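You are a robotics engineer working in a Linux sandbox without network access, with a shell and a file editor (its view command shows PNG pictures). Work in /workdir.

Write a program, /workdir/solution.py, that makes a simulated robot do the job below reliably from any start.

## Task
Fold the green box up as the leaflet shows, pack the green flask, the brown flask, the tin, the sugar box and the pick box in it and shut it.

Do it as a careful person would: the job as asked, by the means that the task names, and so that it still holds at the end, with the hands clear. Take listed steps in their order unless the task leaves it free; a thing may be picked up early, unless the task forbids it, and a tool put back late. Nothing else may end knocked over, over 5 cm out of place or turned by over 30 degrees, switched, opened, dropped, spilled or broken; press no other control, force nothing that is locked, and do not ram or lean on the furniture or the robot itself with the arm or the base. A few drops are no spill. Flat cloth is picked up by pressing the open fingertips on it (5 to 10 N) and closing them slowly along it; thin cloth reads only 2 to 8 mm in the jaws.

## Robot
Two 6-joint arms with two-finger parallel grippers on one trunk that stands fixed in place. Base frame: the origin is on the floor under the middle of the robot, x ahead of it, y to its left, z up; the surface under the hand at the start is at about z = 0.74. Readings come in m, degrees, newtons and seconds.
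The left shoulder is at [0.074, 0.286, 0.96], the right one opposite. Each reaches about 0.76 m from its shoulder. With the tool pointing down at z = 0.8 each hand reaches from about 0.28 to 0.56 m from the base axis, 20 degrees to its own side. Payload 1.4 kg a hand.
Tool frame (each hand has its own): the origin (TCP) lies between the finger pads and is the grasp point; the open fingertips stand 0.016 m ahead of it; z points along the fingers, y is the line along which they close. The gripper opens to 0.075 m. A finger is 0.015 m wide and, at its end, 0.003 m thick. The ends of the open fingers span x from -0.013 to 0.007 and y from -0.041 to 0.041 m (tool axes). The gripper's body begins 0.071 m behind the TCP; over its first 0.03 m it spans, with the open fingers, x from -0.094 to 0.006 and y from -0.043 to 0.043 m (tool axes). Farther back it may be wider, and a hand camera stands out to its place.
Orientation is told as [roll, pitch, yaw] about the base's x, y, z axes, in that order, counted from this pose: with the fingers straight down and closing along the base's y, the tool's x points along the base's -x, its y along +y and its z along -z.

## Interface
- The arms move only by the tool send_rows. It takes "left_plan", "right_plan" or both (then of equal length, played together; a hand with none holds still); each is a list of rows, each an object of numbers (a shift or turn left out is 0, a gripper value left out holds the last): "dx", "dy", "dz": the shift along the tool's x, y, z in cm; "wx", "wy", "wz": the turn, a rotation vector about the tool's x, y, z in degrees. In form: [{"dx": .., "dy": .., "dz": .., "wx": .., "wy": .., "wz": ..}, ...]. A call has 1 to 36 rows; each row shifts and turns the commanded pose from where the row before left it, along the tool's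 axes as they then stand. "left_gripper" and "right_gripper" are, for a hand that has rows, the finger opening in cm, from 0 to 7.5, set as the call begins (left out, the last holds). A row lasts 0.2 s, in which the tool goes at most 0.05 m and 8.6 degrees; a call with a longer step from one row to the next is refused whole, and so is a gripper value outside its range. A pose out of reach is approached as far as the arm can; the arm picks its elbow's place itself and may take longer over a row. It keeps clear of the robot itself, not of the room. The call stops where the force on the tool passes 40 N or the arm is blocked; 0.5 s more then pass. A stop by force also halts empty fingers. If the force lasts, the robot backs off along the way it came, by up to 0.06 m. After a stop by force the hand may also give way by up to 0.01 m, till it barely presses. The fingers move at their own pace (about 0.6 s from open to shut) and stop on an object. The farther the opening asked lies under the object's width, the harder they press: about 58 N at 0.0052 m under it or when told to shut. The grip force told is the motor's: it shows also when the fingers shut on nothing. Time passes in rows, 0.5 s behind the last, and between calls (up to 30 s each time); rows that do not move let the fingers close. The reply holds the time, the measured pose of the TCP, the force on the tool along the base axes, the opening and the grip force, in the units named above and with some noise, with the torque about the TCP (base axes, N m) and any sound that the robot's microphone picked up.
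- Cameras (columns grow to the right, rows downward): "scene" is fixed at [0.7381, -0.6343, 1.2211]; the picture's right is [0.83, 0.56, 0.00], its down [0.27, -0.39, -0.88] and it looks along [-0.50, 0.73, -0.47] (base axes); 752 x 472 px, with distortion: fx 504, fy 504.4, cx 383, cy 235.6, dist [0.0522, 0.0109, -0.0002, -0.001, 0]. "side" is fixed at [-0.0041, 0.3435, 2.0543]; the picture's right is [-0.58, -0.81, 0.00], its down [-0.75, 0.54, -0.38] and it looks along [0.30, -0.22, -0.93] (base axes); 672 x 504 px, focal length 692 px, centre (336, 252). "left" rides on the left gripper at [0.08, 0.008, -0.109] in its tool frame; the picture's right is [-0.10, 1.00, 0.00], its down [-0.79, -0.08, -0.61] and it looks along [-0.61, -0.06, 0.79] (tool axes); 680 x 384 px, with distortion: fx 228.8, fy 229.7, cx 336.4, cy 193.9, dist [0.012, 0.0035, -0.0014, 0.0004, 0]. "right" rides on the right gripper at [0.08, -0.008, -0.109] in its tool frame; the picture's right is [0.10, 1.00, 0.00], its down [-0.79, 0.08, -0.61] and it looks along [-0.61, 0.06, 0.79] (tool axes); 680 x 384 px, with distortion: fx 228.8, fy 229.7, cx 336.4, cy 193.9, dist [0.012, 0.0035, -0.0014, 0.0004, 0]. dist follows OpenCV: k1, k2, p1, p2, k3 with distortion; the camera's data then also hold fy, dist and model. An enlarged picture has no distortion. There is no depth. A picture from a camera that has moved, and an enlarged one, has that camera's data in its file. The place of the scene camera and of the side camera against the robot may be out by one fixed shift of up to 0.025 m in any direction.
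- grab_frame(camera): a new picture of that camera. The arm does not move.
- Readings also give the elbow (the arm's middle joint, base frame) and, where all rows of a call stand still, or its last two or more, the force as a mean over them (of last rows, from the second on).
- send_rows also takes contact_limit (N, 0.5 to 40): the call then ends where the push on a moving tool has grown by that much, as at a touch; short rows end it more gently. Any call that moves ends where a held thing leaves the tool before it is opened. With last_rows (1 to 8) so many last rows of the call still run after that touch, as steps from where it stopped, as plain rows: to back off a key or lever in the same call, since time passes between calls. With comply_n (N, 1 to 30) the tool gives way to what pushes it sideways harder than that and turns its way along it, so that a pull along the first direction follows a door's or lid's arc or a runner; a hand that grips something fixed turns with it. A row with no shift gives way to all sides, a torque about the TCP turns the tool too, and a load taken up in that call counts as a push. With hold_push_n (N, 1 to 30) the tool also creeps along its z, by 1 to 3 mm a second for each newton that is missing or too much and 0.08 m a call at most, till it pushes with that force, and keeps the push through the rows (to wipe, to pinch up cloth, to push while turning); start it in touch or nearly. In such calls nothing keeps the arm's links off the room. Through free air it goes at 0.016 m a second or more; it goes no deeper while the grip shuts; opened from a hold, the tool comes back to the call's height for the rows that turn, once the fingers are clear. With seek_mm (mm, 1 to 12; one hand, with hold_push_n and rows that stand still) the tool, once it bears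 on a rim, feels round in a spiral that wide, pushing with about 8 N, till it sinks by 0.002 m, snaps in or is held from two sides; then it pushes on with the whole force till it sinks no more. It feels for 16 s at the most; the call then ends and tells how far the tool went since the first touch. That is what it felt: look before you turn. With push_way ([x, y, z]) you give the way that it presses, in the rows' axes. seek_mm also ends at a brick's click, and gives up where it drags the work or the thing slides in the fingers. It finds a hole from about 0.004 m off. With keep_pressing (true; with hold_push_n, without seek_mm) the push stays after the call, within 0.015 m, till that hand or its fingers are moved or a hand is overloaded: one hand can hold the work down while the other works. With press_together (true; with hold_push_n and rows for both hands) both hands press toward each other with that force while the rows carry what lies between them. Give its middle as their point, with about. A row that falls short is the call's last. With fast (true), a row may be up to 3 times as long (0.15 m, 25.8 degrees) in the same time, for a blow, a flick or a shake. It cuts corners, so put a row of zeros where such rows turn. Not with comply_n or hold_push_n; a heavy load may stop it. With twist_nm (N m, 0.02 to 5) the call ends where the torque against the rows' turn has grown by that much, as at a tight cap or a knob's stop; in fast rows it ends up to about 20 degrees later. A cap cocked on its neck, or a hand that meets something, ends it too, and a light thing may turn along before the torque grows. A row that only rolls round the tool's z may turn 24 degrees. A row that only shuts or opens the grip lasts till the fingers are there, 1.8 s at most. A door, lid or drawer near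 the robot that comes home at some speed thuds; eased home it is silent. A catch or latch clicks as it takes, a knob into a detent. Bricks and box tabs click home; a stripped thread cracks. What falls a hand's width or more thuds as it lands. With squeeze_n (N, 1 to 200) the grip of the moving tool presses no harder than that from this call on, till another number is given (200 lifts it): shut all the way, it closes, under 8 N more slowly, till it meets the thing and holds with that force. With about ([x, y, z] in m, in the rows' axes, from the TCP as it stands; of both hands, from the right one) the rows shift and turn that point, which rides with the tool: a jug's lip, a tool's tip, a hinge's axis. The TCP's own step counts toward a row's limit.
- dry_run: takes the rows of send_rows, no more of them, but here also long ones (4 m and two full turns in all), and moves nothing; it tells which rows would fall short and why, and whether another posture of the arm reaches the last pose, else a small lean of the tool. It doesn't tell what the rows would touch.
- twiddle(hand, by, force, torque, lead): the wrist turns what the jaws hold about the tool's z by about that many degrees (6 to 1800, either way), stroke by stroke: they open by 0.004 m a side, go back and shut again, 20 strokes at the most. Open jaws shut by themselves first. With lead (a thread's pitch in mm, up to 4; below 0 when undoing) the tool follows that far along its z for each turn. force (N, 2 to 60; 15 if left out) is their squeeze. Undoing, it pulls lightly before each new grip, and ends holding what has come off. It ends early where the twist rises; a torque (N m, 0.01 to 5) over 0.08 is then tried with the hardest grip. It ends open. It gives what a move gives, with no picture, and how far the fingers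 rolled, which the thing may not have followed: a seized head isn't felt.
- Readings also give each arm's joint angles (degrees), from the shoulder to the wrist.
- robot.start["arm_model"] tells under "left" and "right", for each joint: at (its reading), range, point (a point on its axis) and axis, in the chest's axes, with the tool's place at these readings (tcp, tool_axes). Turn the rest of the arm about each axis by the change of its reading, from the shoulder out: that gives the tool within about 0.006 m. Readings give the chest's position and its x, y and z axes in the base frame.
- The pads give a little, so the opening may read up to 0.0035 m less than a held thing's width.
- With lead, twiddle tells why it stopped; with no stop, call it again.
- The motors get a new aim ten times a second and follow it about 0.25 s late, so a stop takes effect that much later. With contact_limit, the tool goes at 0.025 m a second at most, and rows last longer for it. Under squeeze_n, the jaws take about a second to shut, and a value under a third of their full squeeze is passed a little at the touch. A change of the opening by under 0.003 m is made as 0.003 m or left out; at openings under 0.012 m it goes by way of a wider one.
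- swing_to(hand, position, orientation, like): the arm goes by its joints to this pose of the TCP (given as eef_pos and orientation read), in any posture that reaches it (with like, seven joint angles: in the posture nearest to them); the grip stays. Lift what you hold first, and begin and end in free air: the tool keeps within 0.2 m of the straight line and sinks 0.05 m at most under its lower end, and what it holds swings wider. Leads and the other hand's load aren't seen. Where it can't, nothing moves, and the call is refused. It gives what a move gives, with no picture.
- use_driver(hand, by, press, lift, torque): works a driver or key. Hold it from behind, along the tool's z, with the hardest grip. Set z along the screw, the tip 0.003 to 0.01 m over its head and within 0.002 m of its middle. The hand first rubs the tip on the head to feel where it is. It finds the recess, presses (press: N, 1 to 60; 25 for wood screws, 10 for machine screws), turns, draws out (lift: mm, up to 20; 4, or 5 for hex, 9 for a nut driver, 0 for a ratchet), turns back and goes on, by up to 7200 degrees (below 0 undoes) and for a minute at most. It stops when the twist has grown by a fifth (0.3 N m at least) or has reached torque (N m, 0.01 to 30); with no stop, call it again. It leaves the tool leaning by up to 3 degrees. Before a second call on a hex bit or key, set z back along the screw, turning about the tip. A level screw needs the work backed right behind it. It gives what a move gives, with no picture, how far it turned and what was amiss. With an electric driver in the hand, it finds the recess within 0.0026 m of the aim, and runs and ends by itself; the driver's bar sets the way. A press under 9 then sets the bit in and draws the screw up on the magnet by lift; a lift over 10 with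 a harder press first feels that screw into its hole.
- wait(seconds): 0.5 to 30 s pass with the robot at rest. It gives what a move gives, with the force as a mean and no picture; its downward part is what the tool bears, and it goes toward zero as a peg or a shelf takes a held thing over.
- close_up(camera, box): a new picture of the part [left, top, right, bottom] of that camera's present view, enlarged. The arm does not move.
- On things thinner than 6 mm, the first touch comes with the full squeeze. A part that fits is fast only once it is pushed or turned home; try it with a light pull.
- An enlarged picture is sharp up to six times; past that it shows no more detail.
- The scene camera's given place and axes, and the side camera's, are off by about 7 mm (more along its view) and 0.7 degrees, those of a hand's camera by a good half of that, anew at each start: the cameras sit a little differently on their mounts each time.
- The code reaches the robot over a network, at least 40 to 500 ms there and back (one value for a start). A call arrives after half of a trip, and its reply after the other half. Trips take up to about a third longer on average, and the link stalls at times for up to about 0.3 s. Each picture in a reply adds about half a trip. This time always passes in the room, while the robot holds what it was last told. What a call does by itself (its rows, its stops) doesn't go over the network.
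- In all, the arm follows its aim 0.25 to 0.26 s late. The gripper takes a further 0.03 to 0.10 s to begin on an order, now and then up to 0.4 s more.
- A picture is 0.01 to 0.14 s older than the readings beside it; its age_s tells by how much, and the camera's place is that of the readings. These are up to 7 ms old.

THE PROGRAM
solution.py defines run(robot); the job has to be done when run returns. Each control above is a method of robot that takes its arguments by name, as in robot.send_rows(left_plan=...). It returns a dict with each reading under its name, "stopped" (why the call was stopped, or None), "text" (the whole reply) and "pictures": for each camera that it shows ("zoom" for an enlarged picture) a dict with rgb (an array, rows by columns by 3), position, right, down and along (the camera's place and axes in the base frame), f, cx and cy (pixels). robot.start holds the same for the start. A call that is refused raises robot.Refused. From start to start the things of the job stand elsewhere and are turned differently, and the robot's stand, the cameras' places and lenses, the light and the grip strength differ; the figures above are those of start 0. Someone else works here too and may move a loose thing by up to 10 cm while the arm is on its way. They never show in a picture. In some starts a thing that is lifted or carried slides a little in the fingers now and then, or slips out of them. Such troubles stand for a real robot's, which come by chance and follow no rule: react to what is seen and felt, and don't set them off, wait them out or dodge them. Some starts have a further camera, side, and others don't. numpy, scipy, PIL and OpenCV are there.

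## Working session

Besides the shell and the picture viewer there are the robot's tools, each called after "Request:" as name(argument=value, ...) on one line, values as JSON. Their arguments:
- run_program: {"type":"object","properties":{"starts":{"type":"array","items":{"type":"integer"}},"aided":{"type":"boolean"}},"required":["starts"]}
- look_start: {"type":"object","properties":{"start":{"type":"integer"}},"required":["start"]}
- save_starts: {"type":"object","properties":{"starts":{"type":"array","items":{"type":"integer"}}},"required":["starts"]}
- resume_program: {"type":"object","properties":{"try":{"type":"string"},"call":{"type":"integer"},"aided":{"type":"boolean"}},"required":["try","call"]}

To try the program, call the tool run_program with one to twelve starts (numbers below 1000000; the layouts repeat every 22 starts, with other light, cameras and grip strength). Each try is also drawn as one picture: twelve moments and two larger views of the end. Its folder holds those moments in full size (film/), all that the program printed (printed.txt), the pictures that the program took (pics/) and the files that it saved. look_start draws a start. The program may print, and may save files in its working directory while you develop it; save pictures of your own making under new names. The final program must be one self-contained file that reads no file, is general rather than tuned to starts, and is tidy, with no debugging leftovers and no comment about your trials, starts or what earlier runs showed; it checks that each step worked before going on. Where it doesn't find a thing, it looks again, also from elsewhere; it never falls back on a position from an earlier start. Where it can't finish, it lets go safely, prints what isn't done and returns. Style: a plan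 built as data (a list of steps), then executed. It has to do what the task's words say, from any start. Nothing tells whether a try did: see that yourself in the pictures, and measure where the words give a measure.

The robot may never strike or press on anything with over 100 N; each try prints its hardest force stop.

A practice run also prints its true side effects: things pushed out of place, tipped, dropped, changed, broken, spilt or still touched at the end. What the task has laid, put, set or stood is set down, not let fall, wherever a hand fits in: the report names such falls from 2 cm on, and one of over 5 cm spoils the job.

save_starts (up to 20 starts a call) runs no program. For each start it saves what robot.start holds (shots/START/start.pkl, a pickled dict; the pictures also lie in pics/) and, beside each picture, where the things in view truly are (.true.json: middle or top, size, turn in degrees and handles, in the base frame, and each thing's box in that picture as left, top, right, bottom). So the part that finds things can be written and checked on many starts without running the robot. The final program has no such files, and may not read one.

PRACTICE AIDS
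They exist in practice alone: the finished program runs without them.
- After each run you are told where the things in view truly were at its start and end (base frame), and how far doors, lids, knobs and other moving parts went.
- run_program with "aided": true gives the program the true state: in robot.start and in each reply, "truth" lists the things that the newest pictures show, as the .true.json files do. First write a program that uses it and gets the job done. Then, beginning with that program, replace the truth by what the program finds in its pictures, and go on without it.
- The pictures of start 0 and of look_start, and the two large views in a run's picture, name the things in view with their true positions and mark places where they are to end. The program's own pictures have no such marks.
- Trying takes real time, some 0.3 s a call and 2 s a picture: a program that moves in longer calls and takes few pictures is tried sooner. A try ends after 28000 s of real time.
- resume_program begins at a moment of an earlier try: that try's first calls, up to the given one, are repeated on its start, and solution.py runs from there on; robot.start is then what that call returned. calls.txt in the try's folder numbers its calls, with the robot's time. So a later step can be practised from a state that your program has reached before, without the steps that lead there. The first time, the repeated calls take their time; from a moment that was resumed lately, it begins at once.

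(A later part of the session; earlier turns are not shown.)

Request:
run_program(starts=[0], aided=true)

```text
start 0: the program crashed; ended at 112 s after 49 calls; force stops 0; side effects: kit box lid is still touched; picture: runs/017_start0/film.png
truly, at the start (base frame, m): green box middle [0.371, 0.251, 0.741], turned -179.0 degrees; green flask middle [0.387, -0.256, 0.758], turned -86.0 degrees; green box inside top [0.371, 0.249, 0.743], turned -179.0 degrees; brown flask middle [0.311, -0.262, 0.758], turned -86.0 degrees; tin middle [0.519, -0.201, 0.757], turned -86.0 degrees; sugar box middle [0.526, -0.291, 0.758], turned -86.0 degrees; pick box middle [0.456, -0.251, 0.757], turned -86.0 degrees; green box right lid wing middle [0.251, 0.035, 0.741], turned to 0.0 degrees (shut 90.0, open 0.0); green box lid middle [0.373, 0.04, 0.741], turned to 0.0 degrees (shut 90.0, open 0.0); green box right back ear middle [0.239, 0.142, 0.741], turned to 0.0 degrees (shut 90.0, open 0.0); green box back wall middle [0.372, 0.143, 0.741], turned to -0.0 degrees (shut 90.0, open 0.0); green box lid flap middle [0.374, -0.059, 0.741], turned to 0.0 degrees (shut 90.0, open 0.0); kit goods board middle [0.418, -0.254, 0.744], turned -86.0 degrees; green box right side middle [0.238, 0.25, 0.741], turned to 0.0 degrees (shut 90.0, open 0.0); green box left lid wing middle [0.496, 0.038, 0.741], turned to 0.0 degrees (shut 90.0, open 0.0); green box left back ear middle [0.505, 0.145, 0.741], turned to 0.0 degrees (shut 90.0, open 0.0)
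truly, at the end (base frame, m): green box middle [0.375, 0.328, 0.742], turned -178.0 degrees; green flask middle [0.387, -0.256, 0.758], turned -86.0 degrees; green box inside top [0.375, 0.326, 0.743], turned -178.0 degrees; brown flask middle [0.311, -0.262, 0.758], turned -86.0 degrees; tin middle [0.519, -0.201, 0.757], turned -86.0 degrees; sugar box middle [0.526, -0.291, 0.758], turned -86.0 degrees; pick box middle [0.456, -0.251, 0.757], turned -86.0 degrees; green box lid middle [0.384, 0.117, 0.741], turned to 0.2 degrees (shut 90.0, open 0.0); green box back wall middle [0.38, 0.22, 0.742], turned to -0.3 degrees (shut 90.0, open 0.0); green box right side middle [0.242, 0.322, 0.742], turned to -0.0 degrees (shut 90.0, open 0.0); green box right back ear middle [0.247, 0.215, 0.742], turned to 0.1 degrees (shut 90.0, open 0.0); green box right lid wing middle [0.262, 0.108, 0.742], turned to 0.1 degrees (shut 90.0, open 0.0); green box lid flap middle [0.388, 0.019, 0.742], turned to 0.0 degrees (shut 90.0, open 0.0); green box left lid wing middle [0.507, 0.119, 0.742], turned to 0.0 degrees (shut 90.0, open 0.0); green box left back ear middle [0.513, 0.226, 0.742], turned to 0.1 degrees (shut 90.0, open 0.0); green box right front ear middle [0.238, 0.43, 0.742], turned to -0.0 degrees (shut 90.0, open 0.0)
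truly, parts that move: green box right lid wing turns from 90 (shut) to 0 (open) degrees: 0 at the start, 0 to 0.1 on the way, 0.1 at the end; green box lid turns from 90 (shut) to 0 (open) degrees: 0 at the start, 0 to 0.5 on the way, 0.2 at the end; green box right back ear turns from 90 (shut) to 0 (open) degrees: 0 at the start, 0 to 0.1 on the way, 0.1 at the end; green box back wall turns from 90 (shut) to 0 (open) degrees: -0 at the start, -0.6 to -0 on the way, -0.3 at the end; green box lid flap turns from 90 (shut) to 0 (open) degrees: 0 at the start, 0 to 0 on the way, 0 at the end; green box right side turns from 90 (shut) to 0 (open) degrees: 0 at the start, 0 to 0 on the way, -0 at the end; green box left lid wing turns from 90 (shut) to 0 (open) degrees: 0 at the start, 0 to 0 on the way, 0 at the end; green box left back ear turns from 90 (shut) to 0 (open) degrees: 0 at the start, 0 to 0.1 on the way, 0.1 at the end
cal left 153 192 [ -0. -12.  -3.]
cal left 144 174 [-2. -0.  0.]
B [0.3721 0.3142 0.7414] [0.    0.    1.707]
cal left 139 162 [2. 0. 1.]
cal left 102 124 [-2. -1.  2.]
cal left 135 181 [-4.  1. -0.]
cal left 92 176 [ 4. -2.  1.]
cal left 75 77 [ 4. -5.  0.]
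cal right 239 276 [-7. -4. 11.]
cal right 193 239 [-5. -6. -3.]
cal right 128 156 [-3.  0. -0.]
cal right 147 155 [-3.  1.  2.]
ck cal 26
in tip 158 -50 -2 err -5 0 -1 F -6.3 -0.1 -2.1 w0 box 0 -0 0 t0 | far=-0
lifted tip 91 -49 11 err -56 1 -25 F -0.7 0.3 2.3 w0 box -3 1 0 t0 | back=0, far=-0, lid=0
dropped tip 173 -49 5 err -3 1 0 F 0.1 -0.2 0.6 w0 box -3 1 0 t0 | far=-0
sweep 60 tip 99 -50 33 err -38 -0 -14 F 0.0 -0.0 1.9 w0 box 0 0 0 t0 | far=0
sweep 100 tip 62 -51 26 err -41 -1 -16 F -0.0 0.4 2.6 w0 box 0 0 0 t0 | far=0
sweep 135 tip 60 -50 24 err -19 -0 -8 F 0.2 0.4 2.4 w0 box 0 0 0 t0 | far=0
sweep 145 tip 58 -50 20 err -16 -0 -7 F 0.1 0.3 2.0 w0 box 0 0 0 t0 | far=0
free tip 137 -51 42 err 1 -1 -0 F -0.9 0.3 2.0 w0 box 0 0 0 t0 | far=0
Traceback (most recent call last):
  File "solution.py", line 526, in run
    g.lift("left", name, -.05, att); g.peek()
    ~~~~~~^^^^^^^^^^^^^^^^^^^^^^^^^
  File "solution.py", line 458, in lift
    self.go(**{h: self.over(h, shifted(at(0, .009), .01 * UP))}, grips={h: 0}); self.settle(h)
    ~~~~~~~^^^^^^^^^^^^^^^^^^^^^^^^^^^^^^^^^^^^^^^^^^^^^^^^^^^^^^^^^^^^^^^^^^^
  File "solution.py", line 370, in go
    return self.send(aims, grips, tag, **options)
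           ~~~~~~~~~^^^^^^^^^^^^^^^^^^^^^^^^^^^^^
  File "solution.py", line 392, in send
    raise Trouble(why)
<run_path>.Trouble: left hand out of reach, approached as far as the arm can: row 17 (row 17: the arm would meet the robot's body; short by 0.009 m and 0.0 degrees)
```

```bash
cd /workdir && wc -l dev/*.py && cat dev/mk.sh && cat dev/hands.py
```

```text
  110 dev/core.py
    7 dev/e1.py
   24 dev/e2.py
   17 dev/e3.py
   28 dev/exp.py
  104 dev/hands.py
   78 dev/job.py
   74 dev/kin.py
   19 dev/lib.py
   43 dev/mock.py
  118 dev/model.py
   60 dev/plan.py
    8 dev/v.py
  690 total
#!/bin/bash
cd /workdir; cat dev/kin.py dev/model.py dev/core.py dev/hands.py dev/job.py dev/exp.py "$@" > solution.py
from collections import namedtuple
TIP = np.array([0, 0, .016])
UP = np.array([0, 0, 1.])
Way = namedtuple("Way", "pose force speed free rest", defaults=((0, 0, 0), .1, False, 0))
class Trouble(Exception):
    pass
def attitude(az, a=0, b=0):
    """Fingers down, the camera toward the azimuth az, the hand's top leaning by a toward x and by b toward y."""
    return Rot.from_rotvec(np.radians([-b, a, 0])).as_matrix() @ tool(-UP, rot(UP, az)[:, 0])
def tip_pose(R, p, y=0, x=0):
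    return pose(R, np.asarray(p, float) - R @ (x, y, TIP[2]))
def shifted(T, d):
    return pose(p=d) @ T
class Hands:
    """Moves the hands along true poses, making up for the joints' friction and give."""
    def __init__(self, robot):
        self.robot = robot; self.r = robot.start; self.log = []
        self.arm = {h: Arm(h) for h in HANDS}
        self.cmd, self.aim, self.lead, self.force = {}, {}, {}, {}
        self.bears = {h: TIP for h in HANDS}
        for h in HANDS: self.resync(h)
    def resync(self, h):
        self.cmd[h] = read_pose(self.r, h); self.aim[h] = self.q(h); self.lead[h] = np.zeros(6); self.force[h] = np.zeros(3)
    def q(self, h): return ik(h, read_pose(self.r, h))[0]
    def now(self, h): return self.arm[h].true_pose(self.q(h))
    def goal(self, h): return self.arm[h].true_pose(self.aim[h])
    def camera(self, h): return self.now(h) @ self.arm[h].mount()
    def width(self, h): return self.r[h + "_gripper_width"]
    def felt(self, h):
        """The force that the fingers exert, as the give of the joints tells it."""
        q = self.q(h); T, P, A = fk(h, q, True); w = 1 / np.radians(FRICTION)
        give = np.radians(ik(h, self.cmd[h])[0] - q - self.lead[h])
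        return np.linalg.lstsq(np.cross(A, apply(T, self.bears[h]) - P) * (w / STIFFNESS)[:, None], give * w, rcond=None)[0]
    def take(self, r, tag=""):
        if "left_eef_pos" in r: self.r = r
        self.log.append({**self.r, **r, "tag": tag, "pictures": dict(r["pictures"]), "T": {h: self.now(h) for h in HANDS}, "goal": {h: self.goal(h) for h in HANDS}, "mount": {h: self.arm[h].mount() for h in HANDS}, "B": getattr(self, "B", None), "angles": dict(getattr(self, "angles", {}))})
        return r
    def picture(self, cam, tag=""):
        return self.take(self.robot.grab_frame(camera=cam), tag)["pictures"][cam]
    def track(self, h, ways):
        """Per row, the joints' aim and the force to exert."""
        rows = [(self.aim[h], self.force[h])]; last = self.goal(h)
        for w in [ways] if isinstance(ways, Way) else ways:
            to = last if w.pose is None else w.pose; q0, f0 = rows[-1]
            if w.free:
                q1, margin = self.arm[h].joints_for(to)
                n = int(np.abs((q1 - q0) / [4, 4, 5, 6, 6, 8]).max()) + 1
                part = [(q, margin) for q in np.linspace(q0, q1, n + 1)[1:]]
            else:
                D = inv(last) @ to
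                n = int(max(np.linalg.norm(D[:3, 3]) / w.speed, np.linalg.norm(rotvec(D[:3, :3])) / 35) / .2) + 1
                part = [self.arm[h].joints_for(blend(last, to, (k + 1) / n)) for k in range(n)]
            if min(m for _, m in part) < -3: raise Trouble("the %s hand does not reach so far %s" % (h, np.round(min(part, key=lambda p: p[1])[0])))
            rows += [(q, f0 + (np.array(w.force) - f0) * (k + 1) / n) for k, (q, _) in enumerate(part)]
            rows += rows[-1:] * w.rest; last = to
        return rows[1:]
    def go(self, left=None, right=None, grips=None, tag="", **options):
        grips = grips or {}
        ways = {h: w for h, w in (("left", left), ("right", right)) if w is not None}
        tracks = {h: self.track(h, w) for h, w in ways.items()}
        for h in grips: tracks.setdefault(h, [(self.aim[h], self.force[h])])
        aims = {h: [] for h in tracks}; count = max(map(len, tracks.values()))
        for h, rows in tracks.items():
            for q, force in rows + rows[-1:] * (count - len(rows)):
                self.lead[h] = np.clip(self.lead[h] + 6 * (q - self.aim[h]), -FRICTION, FRICTION)
                self.aim[h], self.force[h] = q, force
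                aims[h].append(self.command(h))
        return self.send(aims, grips, tag, **options)
    def command(self, h):
        q = self.aim[h] + self.lead[h] + strain(h, self.aim[h], np.r_[self.force[h], self.bears[h]])
        return fk(h, np.clip(q, LIM[:, 0] + .3, LIM[:, 1] - .3))
    def send(self, aims, grips, tag, **options):
        fine = {h: [] for h in aims}; last = dict(self.cmd)
        for row in zip(*aims.values()):
            steps = [inv(last[h]) @ T for h, T in zip(aims, row)]
            n = int(max(max(np.linalg.norm(D[:3, 3]) / .048, np.linalg.norm(rotvec(D[:3, :3])) / 8.4) for D in steps)) + 1
            for h, T in zip(aims, row):
                fine[h] += [blend(last[h], T, (k + 1) / n) for k in range(n)]; last[h] = T
        for first in range(0, len(fine[h]), 36):
            args = {h + "_gripper": float(np.clip(w * 100, 0, 7.5)) for h, w in grips.items()}
            for h in fine:
                args[h + "_plan"] = []
                for T in fine[h][first:first + 36]:
                    D = inv(self.cmd[h]) @ T; self.cmd[h] = T
                    args[h + "_plan"].append(dict(zip(("dx", "dy", "dz", "wx", "wy", "wz"), map(float, [*D[:3, 3] * 100, *rotvec(D[:3, :3])]))))
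            r = self.take(self.robot.send_rows(**args, **options), tag)
            why = r["stopped"] or next((line for line in r["text"].splitlines() if "out of reach" in line), None)
            if why:
                for h in fine: self.resync(h)
                raise Trouble(why)
        return r
    def settle(self, *hands, tol=.0015, rounds=3):
        """Works off what the friction has left of the way."""
        for _ in range(rounds):
            off = [h for h in hands if np.linalg.norm(self.now(h)[:3, 3] - self.goal(h)[:3, 3]) > tol]
            if not off: return
            for h in off:
                e = self.aim[h] - self.q(h); lag = self.lead[h] + e
                self.lead[h] = np.where(np.abs(e) < .1, self.lead[h], np.sign(e) * np.where(e * lag > 0, np.maximum(np.abs(lag), FRICTION * .8), FRICTION * .7))
            self.send({h: [self.command(h)] * 2 for h in off}, {}, "settle")
    def over(self, h, T, height=.09):
        """The ways up from where the hand is, across at that height over the table and down to T."""
        def high(T): return shifted(T, UP * max(0, TABLE + height - apply(T, TIP)[2]))
        return [Way(None), Way(high(self.goal(h))), Way(high(T), free=True), Way(T, speed=.08)]
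```

```bash
cd /workdir && cat dev/job.py dev/exp.py dev/e3.py
```

```text
def lean_pose(h, p, tilt, spin=0, lean=0):
    e = unit((np.asarray(p) - [.06, .3 if h == "left" else -.3, 0]) * [1, 1, 0])
    return tip_pose(rot(np.cross(e, UP), tilt) @ rot(e, lean) @ rot(UP, spin) @ tool(-UP, -e), p)
PARK = {"left": tip_pose(attitude(200), (.3, .45, .92)), "right": tip_pose(attitude(180), (.33, -.3, .95))}
class Crease:
    """A panel's hinge as it lies in the room, at a place along it."""
    def __init__(self, F, name, along):
        parent, at, axis, _ = PANELS[name]; R = F[parent][:3, :3]
        a = np.array([*axis, 0.]); d = np.cross(UP, a); c = np.array([*at, 0]) / 1000
        self.length = ((OUTLINE[name] - c) @ d).max()
        self.at = apply(F[parent], np.where(a != 0, along, c)); self.flat, self.up, self.axis = R @ d, R @ UP, R @ a
    def out(self, angle): return rot(self.axis, angle) @ self.flat
    def inward(self, angle): return rot(self.axis, angle) @ self.up
def touching(R, p, push):
    """The pose in which the end of the shut fingers touches p, pushing that way."""
    y, x = abs(R[:, 1] @ push), abs(R[:, 0] @ push)
    return tip_pose(R, p - push * (.003 * y + .006 * x))
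class Job(Hands):
    def __init__(self, robot):
        super().__init__(robot); self.angles = {}
    def see_flat(self, h):
        pic = self.picture(h, "cal"); C = self.camera(h)
        X, _ = find_blank(pic, C, self.B)
        if X is None: return
        C2, n, total = fit_camera(pic, frames(self.B, {}), self.B @ X, reaches=(6, 4, 3))
        if n > 60 and n > .55 * total: self.arm[h].learn(self.q(h), C2)
        print("cal", h, n, total, np.round((C2 @ inv(self.arm[h].mount()) - C @ inv(self.arm[h].mount()))[:3, 3] * 1000))
    def find(self):
        P = self.robot.start["pictures"]; self.fixed = {c: P[c] for c in ("scene", "side") if c in P}
        flat = frames(np.eye(4), {})
        X = {c: fit_camera(P[c], flat, find_blank(P[c], cam_pose(P[c]))[0], reaches=(6, 4, 3))[0] for c in ("left", "scene")}
        B = level(cam_pose(P["scene"]) @ inv(X["scene"])); tip = (B @ X["left"] @ inv(cam_mount("left")))[:3, 3]
        B[:2, 3] += (read_pose(self.r, "left")[:3, 3] - tip)[:2]; self.B = B
        self.arm["left"].learn(self.q("left"), B @ X["left"])
    def calibrate(self, h, views):
        for u, v, z, spin, lean, tilt in views:
            self.go(**{h: Way(lean_pose(h, apply(self.B, (u, v, z)), tilt, spin, lean), free=True, rest=1)}); self.see_flat(h)
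    def drag(self, to):
        G = tip_pose(attitude(180), (0, -.05, .0014)); press = -8 * UP
        pull = press + 4 * unit((to @ G - self.B @ G)[:3, 3])
        self.go(self.over("left", shifted(self.B @ G, .01 * UP)) + [Way(self.B @ G, speed=.03), Way(None, press, rest=1)], grips={"left": .075})
        self.go([Way(None, pull), Way(to @ G, pull, .06, rest=1), Way(None, press), Way(None), Way(shifted(to @ G, .06 * UP))])
    def hold(self, h, at, att, force=20):
        T = self.B @ tip_pose(attitude(*att), (*at, .0014))
        self.go(**{h: self.over(h, shifted(T, .012 * UP)) + [Way(T, speed=.03), Way(None, -force * UP, rest=1)]}, grips={h: 0})
    def park(self, h):
        self.go(**{h: self.over(h, PARK[h])[:3]})
    def lift(self, h, name, along, att, length=None, peak=45, push=5, need=2.5):
        """Pushes on the flat panel's edge and takes it up by friction, so that it stays a little raised."""
        c = Crease(frames(self.B, self.angles), name, along); R = self.B[:3, :3] @ attitude(*att); L = length or c.length
        def at(angle, gap=0): return touching(R, c.at + c.out(angle) * (L + gap) - UP * THICK / 2, -c.flat)
        self.go(**{h: self.over(h, shifted(at(0, .009), .01 * UP))}, grips={h: 0}); self.settle(h)
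        self.go(**{h: [Way(at(0, .008), speed=.03), Way(None, -2.5 * UP), Way(at(0), -2.5 * UP - c.flat * (push + 1), .02, rest=1)]}); self.show(h, "in", [name])
        self.go(**{h: [Way(at(a), -c.out(a) * push + c.inward(a) * need * (.3 + .7 * a / peak), .06) for a in np.linspace(0, peak, 5)[1:]]}); self.show(h, "lifted", [name, "back", "lid", "top", "inner"])
        self.go(**{h: [Way(at(peak, .014), speed=.1), Way(at(peak / 2, .014)), Way(at(0, .014) + pose(np.zeros((3, 3)), UP * .006) - np.diag([0, 0, 0, 1]))]}); self.show(h, "dropped", [name])
    def sweep(self, h, name, along, att, radius, angles, need=3.5, cap=7):
        """Pushes the raised panel round its crease."""
        c = Crease(frames(self.B, self.angles), name, along); R = self.B[:3, :3] @ attitude(*att); start = self.angles[name]
        depth = min(.011, c.length * np.sin(np.radians(start)) - .001)
        def at(a, gap=0):
            if a < 89: return touching(R, c.at + c.out(a) * c.length + c.flat * (gap + .001) - UP * depth, -c.flat)
            return touching(R, c.at + c.out(a) * radius - c.inward(a) * (THICK / 2 + gap), c.inward(a))
        def force(a, f): return c.inward(a) * f * min(1, .2 + (a - start) / 50) - c.out(a) * np.interp(a, (45, 80), (3, 0))
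        self.go(**{h: [Way(at(start, .008), speed=.05), Way(at(start), force(start, need), .03)]}); last = start
        for end in angles:
            self.go(**{h: [Way(at(a), force(a, need), .05) for a in np.linspace(last, end, int((end - last) / 15) + 2)[1:]]}); last = end
            self.show(h, "sweep %d" % end, [name])
            if end >= 90: need = np.clip(self.felt(h) @ c.inward(end), 1, cap)
        back = np.linspace(last, 90, 4)[1:]
        self.go(**{h: [Way(at(a, .002), force(a, need) * (a - 90) / (last - 90), .06) for a in back] + [Way(at(90, .025))]}); self.show(h, "free", [name])
    def turn_ear(self, h, name, att, peak=150, radius=.038, need=1.):
        s = 1 if name.startswith("far") else -1
        c = Crease(frames(self.B, self.angles), name, s * .1384); R = self.B[:3, :3] @ attitude(*att); start = min(self.angles.get(name, 0), 80)
        def at(a, gap=0): return touching(R, c.at + c.out(a) * radius - c.inward(a) * (THICK / 2 + gap), c.inward(a))
        self.go(**{h: self.over(h, at(start, .016))}, grips={h: 0})
        for first, end in ((start, 90), (90, peak)):
            self.go(**{h: [Way(at(a), c.inward(a) * need * min(1, a / 60), .05) for a in np.linspace(first, end, 6)]}); self.show(h, "ear %d" % end, [name, name.split()[0]])
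        self.go(**{h: [Way(at(a, g), speed=.06) for a, g in ((peak - 20, .002), (peak - 40, .004), (peak - 60, .008), (peak - 70, .012))] + [Way(shifted(at(peak - 70, .012), .05 * UP))]}); self.show(h, "free", [name, name.split()[0]])
def true_name(n): return n[10:].replace("left", "far").replace("right", "near").replace("lid wing", "wing").replace("lid flap", "flap").replace(" side", "").replace("wall top", "top").replace(" wall", "")
class Rig(Job):
    calls0 = 0; off = None
    def mark(s, name):
        d = {k: v for k, v in s.__dict__.items() if k not in ("robot", "log", "r")}; d["arm"] = {h: a.__dict__ for h, a in s.arm.items()}; d["calls"] = s.calls0 + len(s.log)
        pickle.dump(d, open("ck_%s.pkl" % name, "wb")); print("ck", name, d["calls"])
    def restore(s, path):
        d = pickle.load(open("/workdir/runs/" + path, "rb"))
        for h, a in d.pop("arm").items(): s.arm[h].__dict__.update(a)
        s.__dict__.update(d); s.calls0 = d["calls"]
        if "left_eef_pos" not in s.r: s.r = s.robot.wait(seconds=.5); s.calls0 += 1
    def zoom(s, P, size, tag="v", cam="scene"):
        p = s.fixed[cam]; H, W = p["rgb"].shape[:2]; P = apply(s.B, P)
        c = project(p, P); k = size * p["f"] / np.linalg.norm(P - p["position"]) / 2
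        b = [max(0, c[0] - k * W / H), max(0, c[1] - k), min(W, c[0] + k * W / H), min(H, c[1] + k)]
        return s.take(s.robot.close_up(camera=cam, box=[int(v) for v in b]), tag)["pictures"]["zoom"]
    def truth(s):
        T = (s.log[-1] if s.log else s.r).get("truth", []); b = [t for t in T if t["name"] == "green box"]
        return (pose(rot(UP, b[0]["yaw"] + 180), (*b[0]["centre"][:2], .7414)) if b else None), {true_name(t["name"]): t["now"] for t in T if "now" in t}, (b[0] if b else None)
    def peek(s):
        B, a, _ = s.truth()
        if B is not None: s.B = s.off @ B
        s.angles.update(a)
    def show(s, h, tag="", only=None):
        T = inv(s.B) @ s.now(h); G = inv(s.B) @ s.goal(h); B, a, b = s.truth(); r = lambda v, k=1000: " ".join("%.0f" % (x * k) for x in v)
        box = "" if B is None or s.off is None else "box %s %.0f t%d" % (r((inv(s.B) @ s.off @ B)[:2, 3]), rotvec((inv(s.B) @ s.off @ B)[:3, :3])[2], b["tilt"])
        print(tag, "tip", r(apply(T, TIP)), "err", r(apply(T, TIP) - apply(G, TIP)), "F", " ".join("%.1f" % x for x in s.felt(h)), "w%.0f" % (s.width(h) * 1000), box, "|", ", ".join("%s=%.0f" % (k, v) for k, v in sorted(a.items()) if (k in only if only else abs(v) > 2)))
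    def save(s): pickle.dump(s.log, open("log.pkl", "wb"))
def run(robot):
    g = Rig(robot)
    try:
        g.find(); g.off = g.B @ inv(g.truth()[0])
        g.calibrate("left", [(-.06, .05, .12, 0, 0, 15), (0, -.05, .1, 60, 0, 10)])
        to = pose(p=(np.clip(g.B[0, 3] - .04, .375, .43), .36, g.B[2, 3]))
        g.drag(to); g.picture("side"); g.peek(); print("B", g.B[:3, 3], rotvec(g.B[:3, :3]))
        g.calibrate("left", [(-.06, .05, .12, 0, 0, 15), (.1, -.02, .1, 85, 0, 10), (-.1, -.05, .1, 85, 0, 10), (.0, -.1, .1, -75, 20, 10), (0.1, -.2, .1, 0, -25, 35)])
        g.park("left")
        g.calibrate("right", [(-.08, -.3, .14, 0, 0, 25), (-.03, -.25, .1, 70, 0, 30), (0, -.2, .1, -70, 15, 35), (0, -.15, .1, 0, -20, 45)])
        g.mark("cal")
        for name, at, hatt, att in (("far", (-.06, -.17), (330, -7, -14), (270, -10, 0)), ("near", (0, -.17), (180, -21, -21), (270, 10, 10))):
            g.park("left"); g.hold("right", at, hatt); g.picture("side"); g.peek()
            g.lift("left", name, -.05, att); g.peek()
            g.sweep("left", name, -.05, att, .042, (60, 100, 135, 145)); g.go(g.over("left", g.goal("left"))[:2]); g.picture("left", "v"); g.peek()
        g.mark("sides")
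    finally: g.save()
```

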